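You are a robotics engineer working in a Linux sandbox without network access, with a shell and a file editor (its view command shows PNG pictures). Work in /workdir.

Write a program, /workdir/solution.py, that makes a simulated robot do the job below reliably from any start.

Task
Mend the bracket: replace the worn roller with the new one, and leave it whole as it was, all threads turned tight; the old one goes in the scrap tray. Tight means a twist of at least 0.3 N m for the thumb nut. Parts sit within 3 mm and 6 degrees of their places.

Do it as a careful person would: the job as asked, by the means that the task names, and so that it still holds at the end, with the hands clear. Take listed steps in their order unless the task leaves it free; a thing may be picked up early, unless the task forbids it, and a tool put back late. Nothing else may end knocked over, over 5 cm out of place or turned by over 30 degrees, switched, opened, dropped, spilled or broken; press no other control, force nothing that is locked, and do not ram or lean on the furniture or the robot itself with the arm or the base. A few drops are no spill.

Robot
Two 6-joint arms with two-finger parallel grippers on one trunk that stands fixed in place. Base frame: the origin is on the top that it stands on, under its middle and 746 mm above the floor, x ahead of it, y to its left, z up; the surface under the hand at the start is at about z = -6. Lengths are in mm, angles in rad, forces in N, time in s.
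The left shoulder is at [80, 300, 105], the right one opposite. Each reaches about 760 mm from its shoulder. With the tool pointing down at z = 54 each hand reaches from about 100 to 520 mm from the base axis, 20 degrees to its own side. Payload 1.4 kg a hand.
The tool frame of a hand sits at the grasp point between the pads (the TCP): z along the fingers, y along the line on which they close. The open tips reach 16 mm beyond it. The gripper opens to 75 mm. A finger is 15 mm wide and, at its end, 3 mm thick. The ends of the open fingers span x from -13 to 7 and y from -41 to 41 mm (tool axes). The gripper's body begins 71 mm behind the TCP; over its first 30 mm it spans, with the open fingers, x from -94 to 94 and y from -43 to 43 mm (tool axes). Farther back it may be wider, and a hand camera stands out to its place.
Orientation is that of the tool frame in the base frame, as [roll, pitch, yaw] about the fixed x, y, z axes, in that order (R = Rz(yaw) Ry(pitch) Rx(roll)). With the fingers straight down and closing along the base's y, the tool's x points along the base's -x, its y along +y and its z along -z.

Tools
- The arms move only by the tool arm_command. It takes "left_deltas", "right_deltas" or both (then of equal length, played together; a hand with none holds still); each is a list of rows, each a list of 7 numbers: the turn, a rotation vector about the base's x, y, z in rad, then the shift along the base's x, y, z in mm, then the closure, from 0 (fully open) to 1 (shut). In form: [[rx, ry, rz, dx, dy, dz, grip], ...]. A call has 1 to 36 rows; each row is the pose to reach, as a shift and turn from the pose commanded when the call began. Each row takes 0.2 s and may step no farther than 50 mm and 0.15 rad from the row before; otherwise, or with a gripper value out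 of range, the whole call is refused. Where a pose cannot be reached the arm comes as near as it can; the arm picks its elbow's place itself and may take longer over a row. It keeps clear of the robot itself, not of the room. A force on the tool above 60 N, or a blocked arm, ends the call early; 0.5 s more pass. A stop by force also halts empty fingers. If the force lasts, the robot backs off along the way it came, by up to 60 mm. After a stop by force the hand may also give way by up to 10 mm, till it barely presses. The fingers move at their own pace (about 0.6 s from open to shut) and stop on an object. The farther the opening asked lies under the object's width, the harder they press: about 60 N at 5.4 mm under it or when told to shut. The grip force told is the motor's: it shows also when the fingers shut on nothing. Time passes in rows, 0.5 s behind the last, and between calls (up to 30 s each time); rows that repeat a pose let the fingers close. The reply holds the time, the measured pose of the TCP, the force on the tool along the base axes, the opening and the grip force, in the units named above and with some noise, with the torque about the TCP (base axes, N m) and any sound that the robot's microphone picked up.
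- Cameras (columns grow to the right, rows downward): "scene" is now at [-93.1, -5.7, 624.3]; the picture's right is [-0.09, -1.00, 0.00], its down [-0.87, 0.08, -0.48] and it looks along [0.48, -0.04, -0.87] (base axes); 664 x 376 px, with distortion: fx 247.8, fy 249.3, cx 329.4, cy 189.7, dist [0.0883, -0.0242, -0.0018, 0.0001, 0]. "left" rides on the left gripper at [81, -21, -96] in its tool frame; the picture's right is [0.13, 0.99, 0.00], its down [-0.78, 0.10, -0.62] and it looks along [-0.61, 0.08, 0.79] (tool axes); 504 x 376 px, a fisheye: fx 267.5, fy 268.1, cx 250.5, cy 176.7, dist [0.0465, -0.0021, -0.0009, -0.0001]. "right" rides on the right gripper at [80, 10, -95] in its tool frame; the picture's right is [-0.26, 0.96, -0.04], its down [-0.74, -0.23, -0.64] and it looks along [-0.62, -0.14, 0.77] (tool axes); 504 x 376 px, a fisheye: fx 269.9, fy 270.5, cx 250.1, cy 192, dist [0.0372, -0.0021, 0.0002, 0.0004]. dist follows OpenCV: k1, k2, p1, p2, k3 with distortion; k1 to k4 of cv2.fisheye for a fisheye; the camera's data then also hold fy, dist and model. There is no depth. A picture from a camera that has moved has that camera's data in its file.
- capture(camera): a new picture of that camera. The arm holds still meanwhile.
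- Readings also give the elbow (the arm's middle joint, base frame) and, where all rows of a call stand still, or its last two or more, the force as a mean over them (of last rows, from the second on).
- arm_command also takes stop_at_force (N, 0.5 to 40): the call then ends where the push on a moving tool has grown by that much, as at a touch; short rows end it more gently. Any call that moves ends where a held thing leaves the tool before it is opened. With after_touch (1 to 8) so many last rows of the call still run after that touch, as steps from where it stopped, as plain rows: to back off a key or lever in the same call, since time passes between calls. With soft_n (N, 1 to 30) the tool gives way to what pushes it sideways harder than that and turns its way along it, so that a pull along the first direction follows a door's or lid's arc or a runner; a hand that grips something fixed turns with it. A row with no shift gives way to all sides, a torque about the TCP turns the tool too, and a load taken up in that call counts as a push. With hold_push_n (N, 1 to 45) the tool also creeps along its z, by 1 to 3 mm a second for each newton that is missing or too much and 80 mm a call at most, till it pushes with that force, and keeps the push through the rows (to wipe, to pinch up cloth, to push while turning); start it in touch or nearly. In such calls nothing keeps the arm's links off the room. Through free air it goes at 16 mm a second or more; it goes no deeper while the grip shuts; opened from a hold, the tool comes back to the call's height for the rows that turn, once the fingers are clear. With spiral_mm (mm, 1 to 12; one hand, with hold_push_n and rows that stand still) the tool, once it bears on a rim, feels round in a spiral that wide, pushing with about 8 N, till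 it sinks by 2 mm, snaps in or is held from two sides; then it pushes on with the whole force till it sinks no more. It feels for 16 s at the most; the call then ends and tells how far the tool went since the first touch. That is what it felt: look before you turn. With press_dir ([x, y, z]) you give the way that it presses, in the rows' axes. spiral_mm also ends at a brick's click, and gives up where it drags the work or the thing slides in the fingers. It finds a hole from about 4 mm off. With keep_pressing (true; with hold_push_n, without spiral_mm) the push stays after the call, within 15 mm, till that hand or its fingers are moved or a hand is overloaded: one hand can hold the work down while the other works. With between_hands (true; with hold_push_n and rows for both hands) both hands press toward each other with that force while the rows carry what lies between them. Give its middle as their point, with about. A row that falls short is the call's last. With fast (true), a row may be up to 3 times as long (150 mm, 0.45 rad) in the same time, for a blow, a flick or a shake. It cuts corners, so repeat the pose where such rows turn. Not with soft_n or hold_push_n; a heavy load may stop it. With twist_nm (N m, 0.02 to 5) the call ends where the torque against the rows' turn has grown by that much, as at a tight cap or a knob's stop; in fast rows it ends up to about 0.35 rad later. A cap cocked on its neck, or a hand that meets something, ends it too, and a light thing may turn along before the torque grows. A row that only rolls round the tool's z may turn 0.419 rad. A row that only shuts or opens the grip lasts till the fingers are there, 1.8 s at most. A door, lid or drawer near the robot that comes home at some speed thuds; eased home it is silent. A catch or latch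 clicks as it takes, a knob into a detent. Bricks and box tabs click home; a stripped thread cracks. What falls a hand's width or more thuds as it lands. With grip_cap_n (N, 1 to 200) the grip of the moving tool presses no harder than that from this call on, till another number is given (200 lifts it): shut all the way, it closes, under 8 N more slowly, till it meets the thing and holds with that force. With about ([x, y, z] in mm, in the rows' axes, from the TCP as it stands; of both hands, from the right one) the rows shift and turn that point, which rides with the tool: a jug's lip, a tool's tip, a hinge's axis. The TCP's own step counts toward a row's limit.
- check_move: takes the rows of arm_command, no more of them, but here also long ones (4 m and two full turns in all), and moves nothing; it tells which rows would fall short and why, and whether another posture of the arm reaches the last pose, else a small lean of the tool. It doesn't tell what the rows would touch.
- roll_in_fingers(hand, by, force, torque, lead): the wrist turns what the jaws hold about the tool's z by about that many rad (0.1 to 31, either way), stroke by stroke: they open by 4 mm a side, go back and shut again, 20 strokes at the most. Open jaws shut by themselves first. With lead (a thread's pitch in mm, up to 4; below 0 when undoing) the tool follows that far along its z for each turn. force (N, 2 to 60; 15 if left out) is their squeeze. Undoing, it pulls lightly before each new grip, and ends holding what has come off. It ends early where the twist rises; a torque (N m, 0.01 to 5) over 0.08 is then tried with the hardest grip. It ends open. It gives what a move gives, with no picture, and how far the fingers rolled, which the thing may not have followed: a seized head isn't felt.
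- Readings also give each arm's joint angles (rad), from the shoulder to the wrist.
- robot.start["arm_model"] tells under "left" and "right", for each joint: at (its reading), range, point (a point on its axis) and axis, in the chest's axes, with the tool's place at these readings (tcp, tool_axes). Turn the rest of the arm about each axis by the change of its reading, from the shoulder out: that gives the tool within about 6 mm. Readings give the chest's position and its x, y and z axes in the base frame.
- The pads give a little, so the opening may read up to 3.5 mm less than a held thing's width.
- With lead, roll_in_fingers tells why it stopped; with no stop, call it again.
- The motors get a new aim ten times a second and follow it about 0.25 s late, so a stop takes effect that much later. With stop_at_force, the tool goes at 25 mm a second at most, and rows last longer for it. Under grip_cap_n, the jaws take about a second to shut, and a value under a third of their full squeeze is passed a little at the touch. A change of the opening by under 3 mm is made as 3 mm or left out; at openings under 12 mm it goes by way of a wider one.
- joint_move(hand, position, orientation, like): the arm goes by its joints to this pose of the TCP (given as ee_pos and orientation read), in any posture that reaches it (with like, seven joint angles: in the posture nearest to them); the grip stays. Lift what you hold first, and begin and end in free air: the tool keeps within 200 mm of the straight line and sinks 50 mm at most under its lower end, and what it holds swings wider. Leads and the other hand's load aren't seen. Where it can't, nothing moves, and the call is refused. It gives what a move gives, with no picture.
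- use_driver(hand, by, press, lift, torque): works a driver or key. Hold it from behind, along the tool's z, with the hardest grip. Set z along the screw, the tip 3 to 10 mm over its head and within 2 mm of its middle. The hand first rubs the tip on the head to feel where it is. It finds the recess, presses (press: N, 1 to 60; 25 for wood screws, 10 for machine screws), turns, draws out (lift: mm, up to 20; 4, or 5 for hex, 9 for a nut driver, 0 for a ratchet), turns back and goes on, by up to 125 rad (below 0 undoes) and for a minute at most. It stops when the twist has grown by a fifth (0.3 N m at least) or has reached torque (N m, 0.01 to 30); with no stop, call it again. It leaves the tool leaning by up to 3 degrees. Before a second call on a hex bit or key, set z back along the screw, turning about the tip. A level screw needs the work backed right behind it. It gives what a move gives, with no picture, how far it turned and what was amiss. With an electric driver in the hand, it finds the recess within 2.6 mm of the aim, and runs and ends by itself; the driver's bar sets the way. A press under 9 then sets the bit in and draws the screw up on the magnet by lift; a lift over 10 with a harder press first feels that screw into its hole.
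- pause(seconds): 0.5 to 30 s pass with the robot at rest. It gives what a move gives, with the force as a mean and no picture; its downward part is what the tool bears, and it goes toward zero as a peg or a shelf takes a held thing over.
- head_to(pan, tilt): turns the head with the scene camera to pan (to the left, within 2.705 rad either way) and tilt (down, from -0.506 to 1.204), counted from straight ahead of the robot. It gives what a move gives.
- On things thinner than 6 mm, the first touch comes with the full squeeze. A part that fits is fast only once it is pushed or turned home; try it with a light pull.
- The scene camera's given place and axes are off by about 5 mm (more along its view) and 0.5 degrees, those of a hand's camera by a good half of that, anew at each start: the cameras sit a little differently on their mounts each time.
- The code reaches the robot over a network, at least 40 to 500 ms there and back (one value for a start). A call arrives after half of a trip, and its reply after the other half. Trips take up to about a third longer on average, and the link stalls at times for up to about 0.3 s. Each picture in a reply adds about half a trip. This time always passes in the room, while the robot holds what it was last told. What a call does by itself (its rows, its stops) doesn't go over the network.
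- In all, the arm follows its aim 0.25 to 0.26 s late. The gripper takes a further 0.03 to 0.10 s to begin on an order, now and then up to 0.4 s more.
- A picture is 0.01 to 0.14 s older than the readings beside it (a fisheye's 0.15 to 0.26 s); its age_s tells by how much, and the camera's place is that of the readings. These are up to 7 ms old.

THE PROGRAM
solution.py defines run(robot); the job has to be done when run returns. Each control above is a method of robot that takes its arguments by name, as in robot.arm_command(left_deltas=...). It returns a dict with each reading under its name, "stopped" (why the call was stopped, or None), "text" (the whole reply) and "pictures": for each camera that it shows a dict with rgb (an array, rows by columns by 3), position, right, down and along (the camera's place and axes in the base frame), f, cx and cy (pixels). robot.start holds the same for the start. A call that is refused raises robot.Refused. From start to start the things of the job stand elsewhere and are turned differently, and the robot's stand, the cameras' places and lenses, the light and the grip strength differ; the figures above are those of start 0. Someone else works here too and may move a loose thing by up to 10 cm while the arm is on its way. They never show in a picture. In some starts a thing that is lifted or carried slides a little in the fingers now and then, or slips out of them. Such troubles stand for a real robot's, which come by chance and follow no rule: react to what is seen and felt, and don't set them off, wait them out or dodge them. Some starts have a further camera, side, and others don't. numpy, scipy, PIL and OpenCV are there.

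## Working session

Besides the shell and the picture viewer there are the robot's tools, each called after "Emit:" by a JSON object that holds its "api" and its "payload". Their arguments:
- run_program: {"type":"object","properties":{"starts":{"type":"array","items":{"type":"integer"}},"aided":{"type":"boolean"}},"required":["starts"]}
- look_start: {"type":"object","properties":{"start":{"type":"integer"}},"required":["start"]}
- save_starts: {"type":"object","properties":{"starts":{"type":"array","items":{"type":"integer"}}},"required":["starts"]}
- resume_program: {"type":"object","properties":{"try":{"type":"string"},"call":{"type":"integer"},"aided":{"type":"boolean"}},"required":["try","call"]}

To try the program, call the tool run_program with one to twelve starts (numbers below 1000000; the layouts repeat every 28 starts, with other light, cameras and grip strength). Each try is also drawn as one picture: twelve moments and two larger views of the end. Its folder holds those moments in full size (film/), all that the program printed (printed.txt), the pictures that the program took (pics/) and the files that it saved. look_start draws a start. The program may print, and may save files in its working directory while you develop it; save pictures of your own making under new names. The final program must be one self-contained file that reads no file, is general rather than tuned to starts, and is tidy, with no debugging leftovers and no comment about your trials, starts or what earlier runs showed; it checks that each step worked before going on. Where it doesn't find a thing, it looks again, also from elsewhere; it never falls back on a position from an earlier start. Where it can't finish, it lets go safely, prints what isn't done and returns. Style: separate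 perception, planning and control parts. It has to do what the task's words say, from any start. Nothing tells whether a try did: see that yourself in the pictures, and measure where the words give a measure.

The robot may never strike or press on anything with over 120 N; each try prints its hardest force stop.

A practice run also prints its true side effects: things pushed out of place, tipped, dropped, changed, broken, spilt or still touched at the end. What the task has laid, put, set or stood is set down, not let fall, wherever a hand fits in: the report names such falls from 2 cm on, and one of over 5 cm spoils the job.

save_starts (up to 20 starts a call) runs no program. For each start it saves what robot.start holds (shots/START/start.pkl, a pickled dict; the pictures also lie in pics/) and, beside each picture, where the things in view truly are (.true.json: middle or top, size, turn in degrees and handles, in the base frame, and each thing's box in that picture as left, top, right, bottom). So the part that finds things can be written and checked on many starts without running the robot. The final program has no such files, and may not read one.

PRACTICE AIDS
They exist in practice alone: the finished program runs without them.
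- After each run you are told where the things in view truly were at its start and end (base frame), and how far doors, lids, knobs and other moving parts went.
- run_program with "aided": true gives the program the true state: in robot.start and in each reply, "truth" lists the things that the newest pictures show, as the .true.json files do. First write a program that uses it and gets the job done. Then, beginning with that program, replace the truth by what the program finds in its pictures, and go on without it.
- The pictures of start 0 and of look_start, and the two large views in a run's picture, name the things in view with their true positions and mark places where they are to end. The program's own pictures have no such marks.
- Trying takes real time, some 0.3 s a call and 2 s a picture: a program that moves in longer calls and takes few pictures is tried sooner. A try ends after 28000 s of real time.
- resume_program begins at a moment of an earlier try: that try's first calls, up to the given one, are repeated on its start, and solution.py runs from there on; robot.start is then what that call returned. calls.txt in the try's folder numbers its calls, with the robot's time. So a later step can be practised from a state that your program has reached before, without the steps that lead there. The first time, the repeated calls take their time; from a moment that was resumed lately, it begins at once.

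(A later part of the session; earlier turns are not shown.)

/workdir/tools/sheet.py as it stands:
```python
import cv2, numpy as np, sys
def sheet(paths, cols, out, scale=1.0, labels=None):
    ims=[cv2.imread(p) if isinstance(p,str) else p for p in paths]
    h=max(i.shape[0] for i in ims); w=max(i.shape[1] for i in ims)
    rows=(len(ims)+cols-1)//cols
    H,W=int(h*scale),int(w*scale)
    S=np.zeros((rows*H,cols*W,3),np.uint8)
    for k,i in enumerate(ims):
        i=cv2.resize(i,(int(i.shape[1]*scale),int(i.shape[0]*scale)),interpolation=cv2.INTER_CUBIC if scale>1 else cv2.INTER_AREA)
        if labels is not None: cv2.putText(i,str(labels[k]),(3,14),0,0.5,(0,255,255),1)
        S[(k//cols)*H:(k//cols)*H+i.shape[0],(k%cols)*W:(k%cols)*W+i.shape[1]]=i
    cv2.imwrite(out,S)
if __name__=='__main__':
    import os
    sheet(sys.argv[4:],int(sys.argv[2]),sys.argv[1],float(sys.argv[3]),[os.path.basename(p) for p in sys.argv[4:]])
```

```bash
cd /workdir; ls runs/003_start0 runs/003_start0/*/ | head -120; cut -c1-400 runs/003_start0/printed.txt | grep -v '^left\|chest\|head pan' | head -220; cat runs/003_start0/calls.txt | cut -c1-200
```

```text
runs/003_start0:
calls.txt
film
film.png
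log.pkl
pics
printed.txt
solution.py

runs/003_start0/film/:
00_0s.png
01_5s.png
02_5s.png
03_11s.png
04_17s.png
05_24s.png
06_24s.png
07_30s.png
08_35s.png
09_40s.png
10_40s.png
11_41s.png

runs/003_start0/pics/:
000_left.json
000_left.png
000_right.json
000_right.png
000_scene.json
000_scene.png
003_right.json
003_right.png
005_right.json
005_right.png
008_right.json
008_right.png
010_right.json
010_right.png
013_right.json
013_right.png
015_right.json
015_right.png
018_right.json
018_right.png
020_right.json
020_right.png
024_right.json
024_right.png
028_right.json
028_right.png
030_right.json
030_right.png
032_right.json
032_right.png
035_right.json
035_right.png
038_right.json
038_right.png
['Refused', 'start']
go right [397, -297, 200] 3 real 0.6 []
time: 1.1
right_ee_pos: [397.2, -297.3, 147.6]
right_orientation: [3.138, -0.019, 3.14]
right_ft_force: [1.4, 0.7, 0.7]
right_torque: [-0.03, 0.01, -0.01]
right_opening: 75.0
right_grip_force: 0.1
right_joint angles: [0.005, 0.463, 0.0, 1.168, 1.532, 1.567, 0.007]
right_elbow: [198.0, -299.0, 341.2]
right hand out of reach, approached as far as the arm can: row 2 (row 2: joint 4 at its end (1 is at the shoulder); short by 25.0 mm and 0.0 rad)
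right joints allow a turn about the tool's z of: [2.094, -2.094]
go right [np.float64(299.0), np.float64(-125.5), 200] 6 real 0.64 []
time: 2.6
right_ee_pos: [364.2, -240.3, 162.3]
right_orientation: [3.134, -0.005, -3.038]
right_ft_force: [0.3, 0.1, -0.7]
right_torque: [-0.01, -0.01, -0.01]
right_opening: 75.0
right_grip_force: 0.0
right_joint angles: [0.178, 0.337, 0.0, 1.283, 1.527, 1.564, 0.077]
right_elbow: [166.3, -281.1, 354.1]
right hand out of reach, approached as far as the arm can: row 3 (row 3: joint 4 at its end (1 is at the shoulder); short by 34.0 mm and 0.052 rad)
right joints allow a turn about the tool's z of: [2.094, -2.269]
cap 0.79 ['stopped', 'text', 'taken', 'truth', 'pictures']
taken
go right [np.float64(299.0), np.float64(-125.5), 140] 4 real 0.95 []
time: 5.0
right_ee_pos: [299.0, -124.8, 140.7]
right_orientation: [-3.138, 0.0, -2.847]
right_ft_force: [-0.8, 0.0, -0.4]
right_torque: [0.01, -0.01, 0.01]
right_opening: 75.0
right_grip_force: 0.1
right_joint angles: [0.592, 0.257, 0.0, 1.473, 1.414, 1.574, 0.297]
right_elbow: [131.8, -251.0, 359.9]
right joints allow a turn about the tool's z of: [1.745, -2.443]
cap 0.66 ['stopped', 'text', 'taken', 'truth', 'pictures']
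taken
go right [np.float64(273.0), np.float64(-39.0), 140] 3 real 0.89 []
time: 7.1
right_ee_pos: [272.3, -39.4, 141.2]
right_orientation: [3.138, 0.004, -2.836]
right_ft_force: [-1.7, -1.4, -0.7]
right_torque: [0.03, -0.02, 0.01]
right_opening: 75.0
right_grip_force: 0.0
right_joint angles: [0.822, 0.4, 0.0, 1.279, 1.459, 1.569, 0.517]
right_elbow: [143.0, -210.0, 348.2]
right joints allow a turn about the tool's z of: [1.571, -2.618]
cap 0.62 ['stopped', 'text', 'taken', 'truth', 'pictures']
taken
go right [np.float64(273.0), np.float64(-39.0), 140] 8 real 1.2 []
time: 10.2
right_ee_pos: [274.0, -38.4, 139.3]
right_orientation: [-3.135, -0.002, -1.953]
right_ft_force: [0.6, -0.1, -0.4]
right_torque: [-0.01, 0.0, 0.01]
right_opening: 75.0
right_grip_force: 0.0
right_joint angles: [0.923, 0.431, 0.0, 1.243, 1.468, 1.578, -0.267]
right_elbow: [139.0, -196.0, 344.9]
right joints allow a turn about the tool's z of: [2.443, -1.745]
cap 0.8 ['stopped', 'text', 'taken', 'truth', 'pictures']
taken
go right [np.float64(273.0), np.float64(-39.0), 140] 6 real 1.13 []
time: 13.0
right_ee_pos: [272.6, -39.3, 139.0]
right_orientation: [3.14, -0.003, -1.27]
right_ft_force: [1.7, 0.7, 0.3]
right_torque: [0.0, 0.02, 0.02]
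right_opening: 75.0
right_grip_force: 0.1
right_joint angles: [0.988, 0.358, 0.0, 1.346, 1.442, 1.573, -0.883]
right_elbow: [121.9, -206.1, 351.9]
right joints allow a turn about the tool's z of: [3.142, -1.047]
cap 0.82 ['stopped', 'text', 'taken', 'truth', 'pictures']
taken
go right [np.float64(273.0), np.float64(-39.0), 100] 2 real 0.75 []
time: 14.9
right_ee_pos: [272.7, -38.5, 101.2]
right_orientation: [-3.14, -0.002, -1.269]
right_ft_force: [0.6, 1.7, -0.1]
right_torque: [0.0, 0.0, 0.03]
right_opening: 75.0
right_grip_force: 0.1
right_joint angles: [0.99, 0.353, 0.0, 1.503, 1.285, 1.573, -0.883]
right_elbow: [120.9, -207.2, 353.0]
right joints allow a turn about the tool's z of: [3.142, -1.047]
cap 0.69 ['stopped', 'text', 'taken', 'truth', 'pictures']
taken
go right [np.float64(273.0), np.float64(-39.0), 150] 2 real 4.56 []
time: 17.4
right_ee_pos: [273.5, -29.5, 128.1]
right_orientation: [3.108, 0.026, -1.28]
right_ft_force: [-1.1, -0.8, -10.6]
right_torque: [0.28, -0.15, -0.07]
right_opening: 28.3
right_grip_force: 60.5
right_joint angles: [0.981, 0.4, 0.0, 1.328, 1.424, 1.529, -0.881]
right_elbow: [128.2, -198.1, 347.9]
right joints allow a turn about the tool's z of: [3.142, -1.047]
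cap 1.53 ['stopped', 'text', 'taken', 'truth', 'pictures']
taken
go right [np.float64(325.0), np.float64(-212.0), 150] 14 real 3.63 []
time: 21.9
right_ee_pos: [323.9, -221.2, 169.4]
right_orientation: [-3.114, -0.019, -2.827]
right_ft_force: [-0.4, 1.2, -0.1]
right_torque: [0.05, 0.02, -0.02]
right_opening: 37.4
right_grip_force: 0.0
right_joint angles: [0.307, 0.211, 0.0, 1.417, 1.531, 1.599, -0.007]
right_elbow: [132.2, -277.0, 363.1]
right joints allow a turn about the tool's z of: [0.0, 0.0]
cap 0.69 ['stopped', 'text', 'taken', 'truth', 'pictures']
taken
go right [np.float64(325.0), np.float64(-212.0), 150] 1 real 0.61 []
time: 23.7
right_ee_pos: [325.5, -214.3, 152.8]
right_orientation: [-3.131, -0.01, -2.847]
right_ft_force: [0.7, 0.5, -0.1]
right_torque: [0.0, 0.02, 0.02]
right_opening: 75.0
right_grip_force: 0.0
right_joint angles: [0.316, 0.211, 0.0, 1.484, 1.459, 1.581, 0.019]
right_elbow: [132.2, -277.0, 363.1]
right joints allow a turn about the tool's z of: [2.094, -2.094]
go right [np.float64(325.0), np.float64(-212.0), 100] 2 real 2.11 []
time: 25.2
right_ee_pos: [324.8, -212.6, 120.5]
right_orientation: [3.133, 0.041, -2.838]
right_ft_force: [1.0, -1.6, 13.6]
right_torque: [0.41, 0.13, 0.01]
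right_opening: 74.8
right_grip_force: 0.1
right_joint angles: [0.312, 0.157, 0.0, 1.669, 1.278, 1.562, 0.009]
right_elbow: [117.9, -281.0, 366.1]
right joints allow a turn about the tool's z of: [2.094, -2.094]
cap 1.33 ['stopped', 'text', 'taken', 'truth', 'pictures']
taken
go right [np.float64(325.0), np.float64(-212.0), 160] 2 real 2.39 []
time: 27.3
right_ee_pos: [324.5, -211.1, 137.8]
right_orientation: [-3.14, -0.039, -2.847]
right_ft_force: [0.1, -0.6, -0.2]
right_torque: [-0.01, 0.0, 0.0]
right_opening: 75.0
right_grip_force: 0.0
right_joint angles: [0.321, 0.23, 0.0, 1.524, 1.424, 1.573, 0.026]
right_elbow: [136.0, -274.9, 361.9]
right joints allow a turn about the tool's z of: [2.094, -2.094]
go right [470, -330, 200] 6 real 1.0 []
time: 29.6
right_ee_pos: [470.1, -328.2, 201.0]
right_orientation: [-3.136, 0.309, -3.14]
right_ft_force: [-3.5, -0.4, -2.6]
right_torque: [-0.03, -0.03, -0.01]
right_opening: 75.0
right_grip_force: 0.1
right_joint angles: [-0.068, 0.527, 0.0, 0.833, 1.473, 1.555, -0.066]
right_elbow: [211.9, -310.1, 333.1]
right joints allow a turn about the tool's z of: [2.094, -1.92]
cap 0.91 ['stopped', 'text', 'taken', 'truth', 'pictures']
taken
go right [480, -250, 230] 3 real 0.76 []
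time: 31.8
right_ee_pos: [481.0, -249.8, 229.2]
right_orientation: [3.131, 0.592, -3.14]
right_ft_force: [1.3, -0.5, 0.3]
right_torque: [0.0, 0.01, 0.03]
right_opening: 75.0
right_grip_force: 0.0
right_joint angles: [0.131, 0.281, 0.0, 1.147, 1.126, 1.632, 0.106]
right_elbow: [152.0, -287.9, 359.0]
right joints allow a turn about the tool's z of: [1.92, -2.269]
cap 0.62 ['stopped', 'text', 'taken', 'truth', 'pictures']
taken
go right [480, -420, 230] 5 real 0.88 []
time: 34.3
right_ee_pos: [477.5, -421.3, 231.6]
right_orientation: [-3.133, 0.604, 3.14]
right_ft_force: [-0.2, 1.1, -0.6]
right_torque: [-0.03, -0.01, -0.02]
right_opening: 75.0
right_grip_force: 0.1
right_joint angles: [-0.321, 0.335, 0.0, 1.063, 1.161, 1.4, -0.265]
right_elbow: [160.8, -334.1, 354.0]
right joints allow a turn about the tool's z of: [2.443, -1.745]
cap 0.66 ['stopped', 'text', 'taken', 'truth', 'pictures']
taken
go right [470, -250, 150] 6 real 1.05 []
time: 37.1
right_ee_pos: [471.9, -249.4, 153.3]
right_orientation: [3.134, 0.506, -3.14]
right_ft_force: [0.0, -0.3, 0.0]
right_torque: [-0.02, 0.0, 0.03]
right_opening: 75.0
right_grip_force: 0.2
right_joint angles: [0.133, 0.253, 0.0, 1.463, 0.923, 1.627, 0.113]
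right_elbow: [145.0, -289.1, 360.8]
right joints allow a turn about the tool's z of: [1.92, -2.269]
cap 0.65 ['stopped', 'text', 'taken', 'truth', 'pictures']
taken
go right [470, -420, 150] 5 real 0.96 []
time: 39.8
right_ee_pos: [469.5, -419.1, 146.8]
right_orientation: [-3.131, 0.496, -3.14]
right_ft_force: [0.5, -0.5, 0.1]
right_torque: [0.02, -0.02, -0.03]
right_opening: 75.0
right_grip_force: 0.0
right_joint angles: [-0.309, 0.318, 0.0, 1.398, 0.949, 1.435, -0.274]
right_elbow: [158.1, -331.1, 355.9]
right joints allow a turn about the tool's z of: [2.443, -1.745]
cap 0.8 ['stopped', 'text', 'taken', 'truth', 'pictures']
taken
right hand would fall short: row 1 (row 1: the arm can't take that pose from this posture; short by 293.0 mm and 0.0 rad; no clear posture reaches the last pose from here)
{'stopped': None, 'text': 'every row is in reach', 'every row is in reach': '', 'truth': [{'name': 'bracket plate', 'centre': [298.0, -105.0, 46.0], 'size': [285.0, 114.0, 104.0], 'yaw': -76.0, 'tilt': 0, 'foot_top_z': [-6.0, 97.0]}, {'name': 'new roller', 'centre': [335.0, -348.0, 5.0], 'size': [53.0, 53.0, 23.0], 'yaw': 165.0, 'tilt': 0, 'foot_top_z': [-6.0, 16.0]}, {'name': 'roller', 'centre': 
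1 1.1 s arm_command
2 2.6 s arm_command
3 2.9 s capture
4 5.0 s arm_command
5 5.3 s capture
6 7.1 s arm_command
7 7.4 s capture
8 10.2 s arm_command
9 10.6 s capture
10 13.0 s arm_command
11 13.3 s capture
12 14.9 s arm_command
13 15.3 s capture
14 17.4 s arm_command
15 17.8 s capture
16 21.9 s arm_command
17 22.3 s capture
18 23.7 s arm_command
19 25.2 s arm_command
20 25.6 s capture
21 27.3 s arm_command
22 29.6 s arm_command
23 29.9 s capture
24 31.8 s arm_command
25 32.1 s capture
26 34.3 s arm_command
27 34.6 s capture
28 37.1 s arm_command
29 37.5 s capture
30 39.8 s arm_command
31 40.1 s capture
32 40.6 s check_move
33 40.9 s check_move
```

View /workdir/runs/003_start0/film.png

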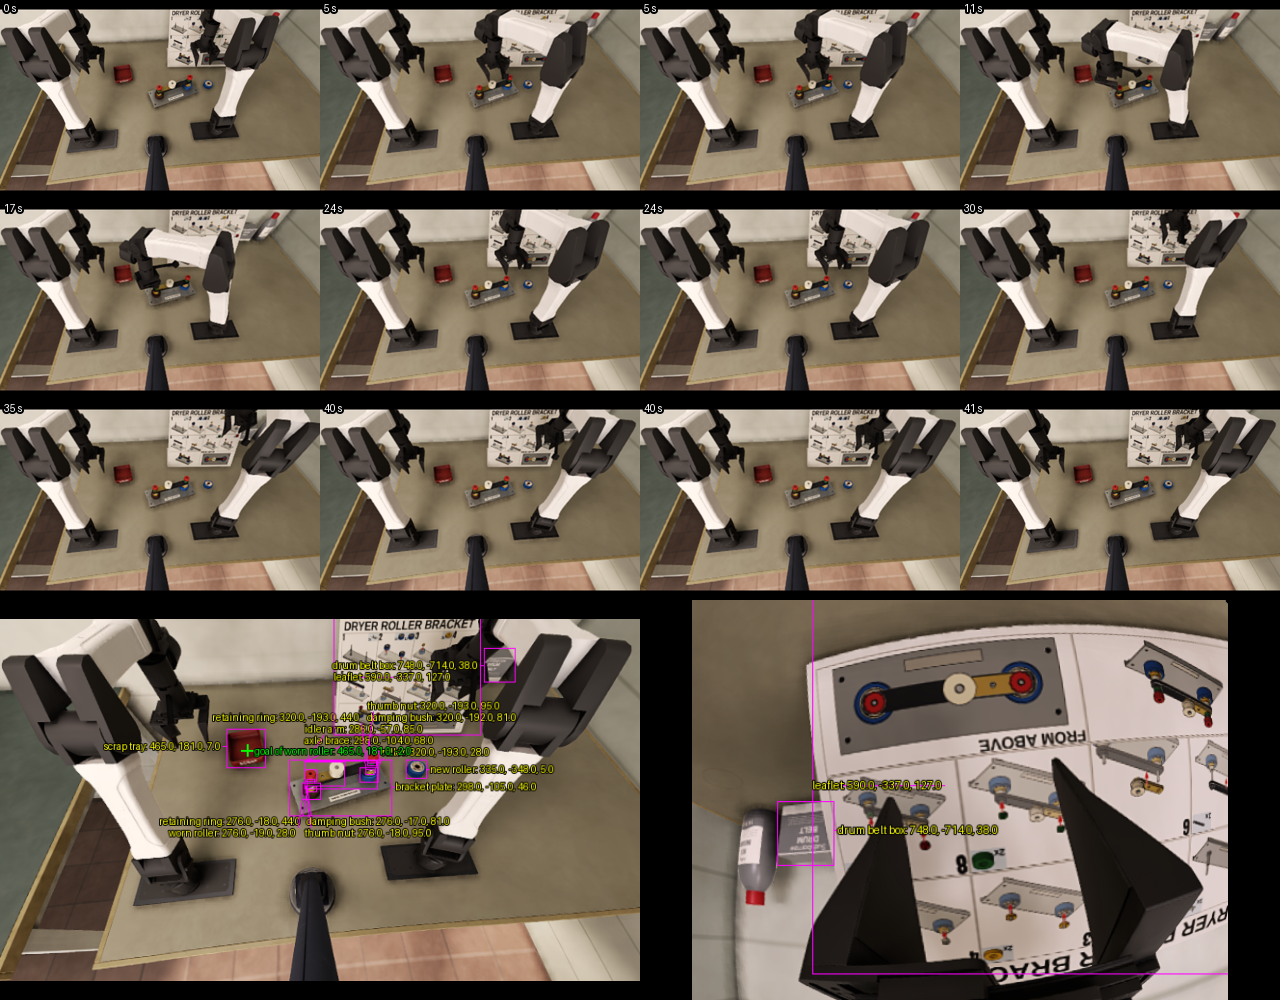

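```bash
cd /workdir; python3 - <<'EOF'
import sys; sys.path.insert(0,'tools')
from sheet import sheet
import cv2,glob
P=sorted(glob.glob('runs/003_start0/pics/0*_right.png'))[1:]
I=[cv2.rotate(cv2.imread(p),cv2.ROTATE_180) for p in P]
sheet(I[1:5],2,'view/a.png',2.0)
sheet(I[5:9],2,'view/b.png',2.0)
sheet(I[10:14],2,'view/c.png',2.0)
EOF
```

```text
(no output)
```

View /workdir/view/a.png

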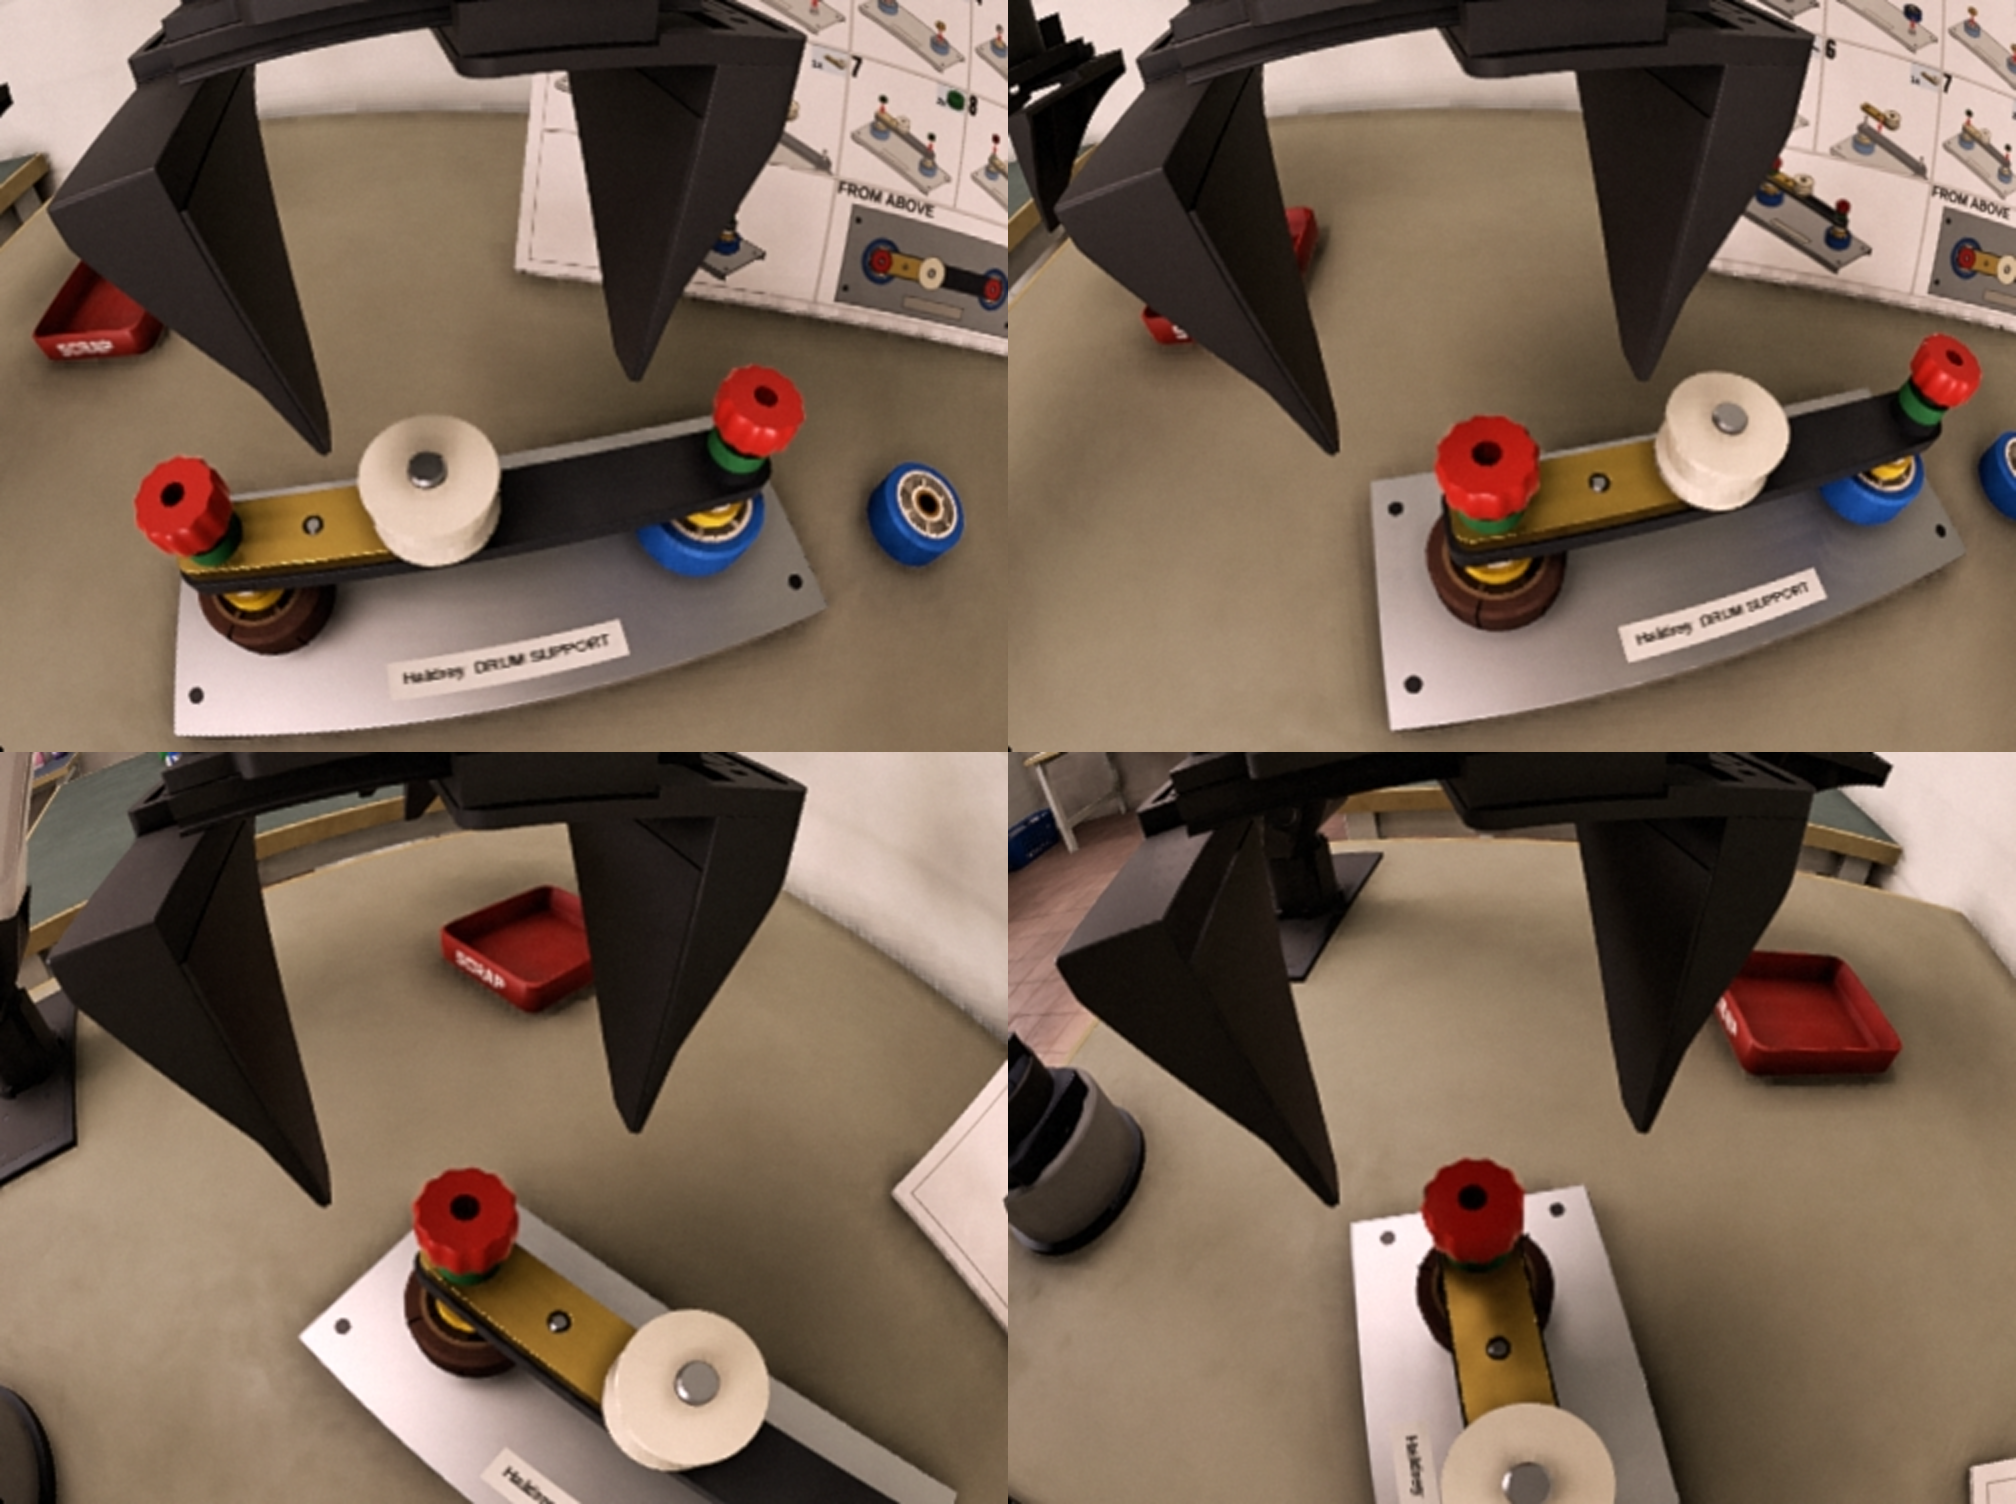

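View /workdir/view/c.png

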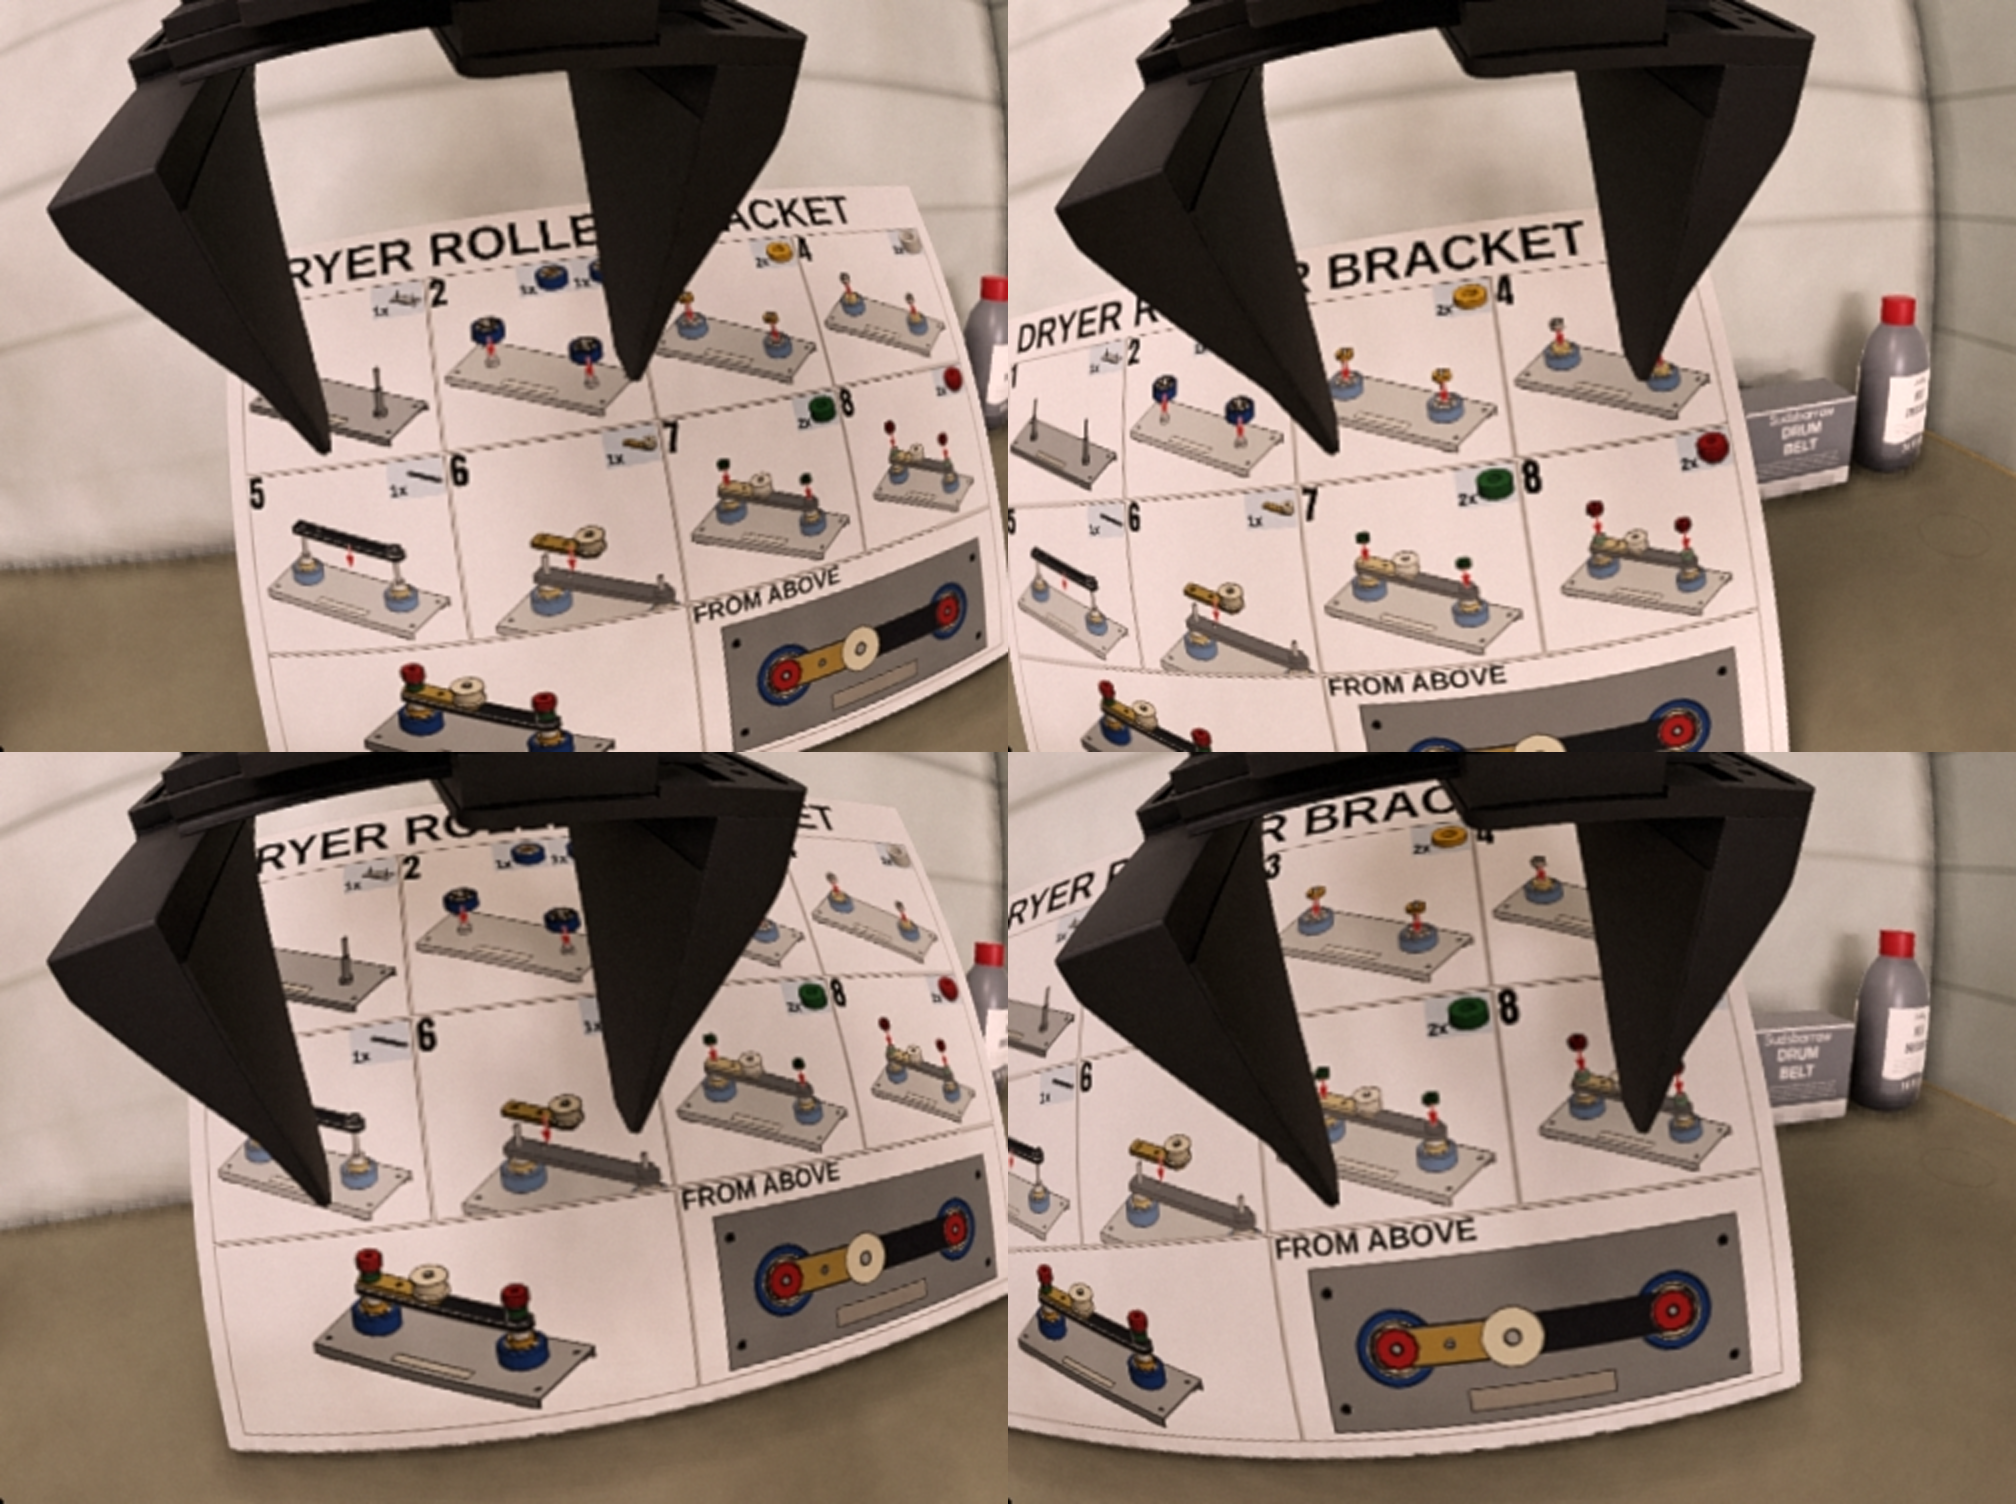

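```bash
cd /workdir; cat > tools/kin.py <<'EOF'
import numpy as np
from scipy.spatial.transform import Rotation as Rot
def rotv(v):
    v=np.asarray(v,float); a=np.sqrt(v@v)
    if a<1e-12: return np.eye(3)
    k=v/a; K=np.array([[0,-k[2],k[1]],[k[2],0,-k[0]],[-k[1],k[0],0]])
    return np.eye(3)+np.sin(a)*K+(1-np.cos(a))*K@K
def logr(R): return Rot.from_matrix(R).as_rotvec()
IDX=[0,1,3,4,5,6]
DOWN=np.diag([-1.,1,-1])
class Kin:
    def __init__(s,start,h):
        m=start['arm_model'][h]; c=np.array([0,0,105.])
        s.at=np.array(m['at'])[IDX]; s.rng=np.array(m['range'])[IDX]
        s.pt=np.array(m['point'])[IDX]+c; s.ax=np.array(m['axis'])[IDX]; s.ax/=np.linalg.norm(s.ax,axis=1)[:,None]
        s.p=np.array(m['tcp'])+c; s.R=Rot.from_matrix(np.array(m['tool_axes']).T).as_matrix()
    def fk(s,q,jac=False):
        R=np.eye(3); t=np.zeros(3); P=[];A=[]
        for i in range(6):
            P.append(R@s.pt[i]+t); A.append(R@s.ax[i])
            Ri=rotv(s.ax[i]*(q[i]-s.at[i]))
            t=t+R@(s.pt[i]-Ri@s.pt[i]); R=R@Ri
        p=R@s.p+t; R=R@s.R
        if not jac: return p,R
        A=np.array(A);P=np.array(P)
        return p,R,np.vstack([np.cross(A,p-P).T,A.T]),P
    def ik(s,p,R,q=None,lim=False):
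        if q is None:
            q=s.at.copy(); az=np.arctan2(p[1]-s.pt[0][1],p[0]-s.pt[0][0]); q[0]=az*s.ax[0][2]
            yaw=np.arctan2(-R[1,0],-R[0,0]); d=(yaw-az+np.pi)%(2*np.pi)-np.pi; q[5]=d*np.sign(s.ax[5][2])
        W=np.array([1,1,1,200,200,200.])
        for it in range(60):
            pp,RR,J,_=s.fk(q,True)
            e=np.r_[p-pp,logr(R@RR.T)]*W
            if np.linalg.norm(e)<0.02: break
            J=J*W[:,None]
            dq=np.linalg.solve(J.T@J+25*np.eye(6),J.T@e)
            q=q+dq*min(1,0.3/np.abs(dq).max())
            if lim: q=np.clip(q,s.rng[:,0],s.rng[:,1])
        return q,np.linalg.norm(e)
def down(yaw): return rotv([0,0,yaw])@DOWN
EOF
python3 - <<'EOF'
import sys; sys.path.insert(0,'tools')
from kin import *
import pickle
np.set_printoptions(precision=3,suppress=True,linewidth=200)
d=pickle.load(open('shots/0/start.pkl','rb'))
K=Kin(d,'right')
print(K.fk(np.array([0,0,np.pi/2,np.pi/2,np.pi/2,0]),True))
log=pickle.load(open('runs/003_start0/log.pkl','rb'))
for r,c in log:
    q=np.array(r['right_joint angles'])[IDX]
    p,R=K.fk(q); Rr=Rot.from_euler('xyz',r['right_orientation']).as_matrix()
    pic=c['pictures']['right']
    print(p-r['right_ee_pos'],logr(R@Rr.T), Rr.T@(pic['position']-r['right_ee_pos']), Rr.T@pic['along'],Rr.T@pic['right'])
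for rel in [0,0.8,1.57,1.9]:
    out=[]
    for r in range(100,640,30):
        zmax=None
        for z in range(0,260,4):
            q,e=K.ik(np.array([60+r,-300,z]),down(rel))
            if e<0.1 and np.all(q>K.rng[:,0]) and np.all(q<K.rng[:,1]): zmax=z
        out.append((r,zmax))
    print(rel,out)
import json,glob
for i in range(28):
    T={}
    for f in glob.glob(f'shots/{i}/pics/*.true.json'):
        for t in json.load(open(f))['things']: T[t['name']]=t
    s=f'{i:2d} yaw {T["bracket plate"]["yaw"]:5.0f} '
    for n in ['worn roller','axle brace','roller','new roller','scrap tray']:
        c=np.array(T[n]['centre'][:2])
        s+=f" | {n[:5]} R {np.linalg.norm(c-[60,-300]):4.0f}@{np.degrees(np.arctan2(c[1]+300,c[0]-60)):4.0f} L {np.linalg.norm(c-[60,300]):4.0f}"
    print(s)
EOF
```

```text
(array([ 281.031, -300.031,  188.751]), array([[-1., -0., -0.],
       [-0.,  1., -0.],
       [ 0., -0., -1.]]), array([[   0.031,   83.751, -180.24 , -240.254,    0.004,   -0.062],
       [ 221.031,    0.01 ,   -0.022,   -0.029, -166.301,   43.966],
       [  -0.   , -201.031, -201.038,   43.923,    0.036,   -0.005],
       [   0.   ,   -0.   ,   -0.   ,   -0.   ,   -1.   ,   -0.   ],
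       [   0.   ,    1.   ,    1.   ,    1.   ,   -0.   ,   -0.   ],
       [   1.   ,    0.   ,    0.   ,    0.   ,    0.   ,   -1.   ]]), array([[  60.   , -300.   ,   64.1  ],
       [  80.001, -299.926,  105.   ],
       [  79.993, -299.979,  368.991],
       [ 324.955, -299.96 ,  429.005],
       [ 364.476, -299.992,  355.049],
       [ 325.001, -299.954,  319.749]]))
[-0.085 -0.424 -0.25 ] [-0.001  0.001 -0.003] [ 80.214  11.219 -94.318] [-0.622 -0.14   0.77 ] [-0.264  0.964 -0.038]
[-0.345  0.125 -0.15 ] [-0.001  0.001  0.   ] [ 80.279  10.955 -94.74 ] [-0.621 -0.138  0.771] [-0.263  0.964 -0.039]
[-0.062  0.119 -0.189] [-0.001  0.002 -0.001] [ 79.717  11.031 -94.381] [-0.622 -0.139  0.771] [-0.263  0.964 -0.039]
[-0.018 -0.062 -0.137] [-0.    -0.     0.001] [ 79.704  10.85  -94.214] [-0.623 -0.137  0.77 ] [-0.262  0.964 -0.04 ]
[ 0.095 -0.413  0.155] [-0.002 -0.    -0.001] [ 80.     11.163 -94.543] [-0.622 -0.137  0.771] [-0.263  0.964 -0.04 ]
[ 0.106  0.176 -0.007] [ 0.001 -0.     0.   ] [ 80.084  11.002 -94.058] [-0.623 -0.137  0.77 ] [-0.262  0.964 -0.041]
[ 0.063  0.181 -0.241] [-0.001  0.001 -0.   ] [ 80.161  10.765 -94.107] [-0.623 -0.137  0.77 ] [-0.262  0.964 -0.041]
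[-0.069 -0.428  0.272] [-0.    -0.001 -0.001] [ 80.167  10.91  -94.431] [-0.623 -0.138  0.77 ] [-0.263  0.964 -0.039]
[-0.227 -0.139 -0.248] [-0.001  0.003 -0.001] [ 79.624  11.126 -94.451] [-0.621 -0.138  0.771] [-0.263  0.964 -0.038]
[-0.096 -0.004 -0.121] [ 0.  0. -0.] [ 80.09   11.34  -94.388] [-0.623 -0.137  0.77 ] [-0.261  0.965 -0.04 ]
[ 0.036 -0.31  -0.447] [-0.001  0.002  0.001] [ 80.041  10.791 -94.447] [-0.622 -0.136  0.771] [-0.261  0.964 -0.04 ]
[-0.018  0.313  0.406] [-0. -0. -0.] [ 79.725  11.099 -94.476] [-0.622 -0.138  0.77 ] [-0.262  0.964 -0.039]
[-0.353  0.022 -0.355] [-0.001  0.001  0.002] [ 80.143  11.1   -94.173] [-0.622 -0.137  0.77 ] [-0.261  0.965 -0.039]
[-0.129 -0.326 -0.048] [ 0.001  0.002 -0.001] [ 79.933  10.684 -94.424] [-0.621 -0.137  0.772] [-0.262  0.964 -0.039]
0 [(100, 148), (130, 160), (160, 172), (190, 176), (220, 180), (250, 176), (280, 172), (310, 164), (340, 152), (370, 132), (400, 112), (430, 80), (460, 32), (490, None), (520, None), (550, None), (580, None), (610, None)]
0.8 [(100, 144), (130, 156), (160, 168), (190, 176), (220, 176), (250, 176), (280, 176), (310, 168), (340, 156), (370, 140), (400, 120), (430, 92), (460, 52), (490, None), (520, None), (550, None), (580, None), (610, None)]
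1.57 [(100, 124), (130, 144), (160, 160), (190, 168), (220, 176), (250, 176), (280, 176), (310, 176), (340, 168), (370, 156), (400, 140), (430, 120), (460, 92), (490, 52), (520, None), (550, None), (580, None), (610, None)]
1.9 [(100, 116), (130, 136), (160, 152), (190, 164), (220, 172), (250, 176), (280, 180), (310, 176), (340, 172), (370, 160), (400, 148), (430, 132), (460, 108), (490, 72), (520, 24), (550, None), (580, None), (610, None)]
 0 yaw   -73  | worn  R  337@  51 L  400 | axle  R  296@  36 L  488 | rolle R  279@  18 L  577 | new r R  279@ -10 L  704 | scrap R  629@  50 L  422
 1 yaw   -62  | worn  R  355@  52 L  389 | axle  R  329@  37 L  478 | rolle R  326@  22 L  565 | new r R  396@ -17 L  808 | scrap R  709@  51 L  451
 2 yaw   -71  | worn  R  259@  65 L  382 | axle  R  205@  47 L  470 | rolle R  181@  22 L  558 | new r R  426@   2 L  725 | scrap R  671@  61 L  324
 3 yaw   -37  | worn  R  277@  39 L  478 | axle  R  313@  22 L  561 | rolle R  367@  10 L  646 | new r R  403@ -16 L  807 | scrap R  633@  52 L  407
 4 yaw   -50  | worn  R  274@  55 L  406 | axle  R  264@  36 L  494 | rolle R  285@  18 L  582 | new r R  215@  -9 L  667 | scrap R  653@  53 L  400
 5 yaw   -46  | worn  R  370@  37 L  482 | axle  R  392@  23 L  574 | rolle R  434@  12 L  666 | new r R  427@  -9 L  791 | scrap R  746@  59 L  390
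 6 yaw   -46  | worn  R  316@  67 L  335 | axle  R  293@  50 L  421 | rolle R  297@  32 L  509 | new r R  266@ -31 L  772 | scrap R  661@  60 L  333
 7 yaw  -103  | worn  R  369@  30 L  527 | axle  R  315@  17 L  590 | rolle R  280@   1 L  658 | new r R  286@ -41 L  815 | scrap R  619@  46 L  461
 8 yaw   -93  | worn  R  416@  37 L  483 | axle  R  366@  26 L  549 | rolle R  332@  13 L  619 | new r R  431@ -21 L  854 | scrap R  721@  52 L  443
 9 yaw   -80  | worn  R  439@  45 L  421 | axle  R  391@  34 L  499 | rolle R  362@  20 L  583 | new r R  317@ -23 L  781 | scrap R  683@  51 L  440
10 yaw   -76  | worn  R  388@  27 L  548 | axle  R  378@  14 L  628 | rolle R  387@   1 L  711 | new r R  217@  28 L  533 | scrap R  706@  56 L  399
11 yaw   -69  | worn  R  409@  45 L  422 | axle  R  381@  33 L  509 | rolle R  373@  19 L  597 | new r R  205@  20 L  564 | scrap R  651@  57 L  357
12 yaw   -71  | worn  R  307@  39 L  473 | axle  R  290@  21 L  564 | rolle R  300@   4 L  653 | new r R  322@ -27 L  799 | scrap R  617@  48 L  441
13 yaw  -142  | worn  R  397@  17 L  614 | axle  R  311@  11 L  620 | rolle R  232@   1 L  640 | new r R  184@  30 L  534 | scrap R  676@  45 L  498
14 yaw   -51  | worn  R  392@  39 L  465 | axle  R  401@  27 L  553 | rolle R  428@  15 L  641 | new r R  239@   1 L  640 | scrap R  552@  67 L  236
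15 yaw  -145  | worn  R  382@  47 L  415 | axle  R  295@  50 L  418 | rolle R  210@  57 L  439 | new r R  357@ -43 L  881 | scrap R  649@  59 L  335
16 yaw  -162  | worn  R  415@  31 L  528 | axle  R  329@  34 L  498 | rolle R  246@  40 L  481 | new r R  313@ -43 L  846 | scrap R  613@  48 L  434
17 yaw   -28  | worn  R  308@  68 L  334 | axle  R  313@  52 L  405 | rolle R  340@  37 L  482 | new r R  319@  14 L  607 | scrap R  696@  52 L  433
18 yaw   -61  | worn  R  320@  28 L  534 | axle  R  337@  11 L  629 | rolle R  377@  -3 L  723 | new r R  635@  -6 L  917 | scrap R  513@  70 L  211
19 yaw   -80  | worn  R  361@  47 L  414 | axle  R  315@  34 L  497 | rolle R  290@  18 L  581 | new r R  349@  -9 L  742 | scrap R  685@  52 L  427
20 yaw  -109  | worn  R  448@  31 L  533 | axle  R  385@  22 L  577 | rolle R  334@  11 L  629 | new r R  462@ -20 L  875 | scrap R  677@  47 L  470
21 yaw  -121  | worn  R  424@  32 L  521 | axle  R  348@  25 L  552 | rolle R  278@  15 L  594 | new r R  122@ -47 L  694 | scrap R  721@  53 L  438
22 yaw   -44  | worn  R  317@  48 L  421 | axle  R  327@  32 L  512 | rolle R  363@  17 L  604 | new r R  624@   2 L  849 | scrap R  584@  67 L  233
23 yaw  -110  | worn  R  599@  50 L  413 | axle  R  513@  46 L  423 | rolle R  429@  41 L  451 | new r R  503@  11 L  708 | scrap R  742@  60 L  369
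24 yaw   -78  | worn  R  367@  40 L  458 | axle  R  333@  26 L  544 | rolle R  323@  10 L  632 | new r R  286@ -45 L  827 | scrap R  683@  45 L  495
25 yaw   -79  | worn  R  274@  44 L  457 | axle  R  238@  25 L  545 | rolle R  234@   3 L  634 | new r R  367@ -28 L  837 | scrap R  656@  44 L  493
26 yaw   -73  | worn  R  340@  31 L  514 | axle  R  329@  15 L  604 | rolle R  346@  -0 L  695 | new r R  447@ -27 L  898 | scrap R  659@  56 L  374
27 yaw   -58  | worn  R  436@  45 L  421 | axle  R  424@  33 L  510 | rolle R  431@  21 L  600 | new r R  384@ -24 L  832 | scrap R  626@  49 L  426
```

```bash
cd /workdir; cat > tools/exp_base.py <<'EOF'
import time, pickle
class Ex:
    def __init__(s,robot):
        s.robot=robot; s.r=robot.start; s.log=[]
        s.K={h:Kin(robot.start,h) for h in ('left','right')}
        s.cmd={h:s.pose(h) for h in s.K}; s.g={h:0.0 for h in s.K}
    def pose(s,h):
        return np.array(s.r[h+'_ee_pos']), Rot.from_euler('xyz',s.r[h+'_orientation']).as_matrix()
    def q(s,h): return np.array(s.r[h+'_joint angles'])[IDX]
    def ok(s,h,p,R):
        K=s.K[h]; q,e=K.ik(np.array(p,float),R)
        return e<0.1 and np.all(q>K.rng[:,0]+0.015) and np.all(q<K.rng[:,1]-0.015)
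    def go(s,h,p,R=None,g=None,hold=1,step=35,**kw):
        p0,R0=s.cmd[h]; p=np.array(p,float)
        if R is None: R=R0
        if g is not None: s.g[h]=g
        dp=p-p0; dr=logr(R@R0.T)
        n=int(max(1,np.ceil(np.linalg.norm(dp)/step),np.ceil(np.linalg.norm(dr)/0.13)))
        rows=[list(dr*k/n)+list(dp*k/n)+[s.g[h]] for k in range(1,n+1)]
        rows+=[rows[-1]]*hold
        t=time.time()
        s.r=s.robot.arm_command(**{h+'_deltas':[[float(x) for x in r] for r in rows]},**kw)
        s.cmd[h]=(p,R)
        s.log.append(('go',h,(p,R),s.r,time.time()-t))
        ex=[l for l in s.r['text'].split('\n') if not l.startswith(('left_','right_','time','chest','head')) and 'joints allow' not in l]
        if ex: print(len(s.log),ex)
    def cap(s,c):
        r=s.robot.capture(camera=c)
        s.log.append(('cap',c,r['pictures'][c],s.r,r.get('truth')))
    def save(s): pickle.dump((s.robot.start,s.log),open('log.pkl','wb'))
EOF
cat > tools/exp1.py <<'EOF'
def run(robot):
    E=Ex(robot); h='right'
    T={t['name']:t for t in robot.start['truth']}
    A=np.array(T['worn roller']['centre']); B=np.array(T['roller']['centre']); M=(A+B)/2
    u=(B-A)/np.linalg.norm(B-A)
    az=np.arctan2(M[1]+300,M[0]-60)
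    rng=np.random.default_rng(int(A[0]))
    P=np.array([M[0],M[1],145.])
    E.go(h,[390,-297,145],down(0))
    E.go(h,P,down(az)); E.cap(h)
    for g in (0.25,0.5,0.65,0.8,1.0,0.0):
        E.go(h,P,g=g,hold=2); E.cap(h)
    for ax in range(3):
        for k,d in enumerate([1,2,3,4,5,6,5,4,3,2,1,0,-1,-2,-3,-4,-2,0]):
            E.go(h,P+np.eye(3)[ax]*d,hold=0)
            if k%3==2: E.cap(h)
    n=0
    while n<30:
        c=M+u*rng.uniform(-100,100)+np.r_[rng.normal(0,20,2),0]
        p=np.array([c[0],c[1],rng.uniform(142,175)])
        a=np.arctan2(p[1]+300,p[0]-60)
        lean=rng.uniform(0,0.25) if n%3==0 else 0.03
        R=rotv(np.array([np.sin(a),-np.cos(a),0])*lean)@down(a+rng.uniform(-1.7,1.7))
        if not E.ok(h,p,R) or np.linalg.norm(logr(R@E.cmd[h][1].T))>2.0: continue
        p0,R0=E.cmd[h]
        if not all(E.ok(h,p0+(p-p0)*f,rotv(logr(R@R0.T)*f)@R0) for f in (0.25,0.5,0.75)): continue
        E.go(h,p,R); E.cap(h); n+=1
    E.save()
EOF
cat tools/kin.py tools/exp_base.py tools/exp1.py > solution.py
```

```text
(no output)
```

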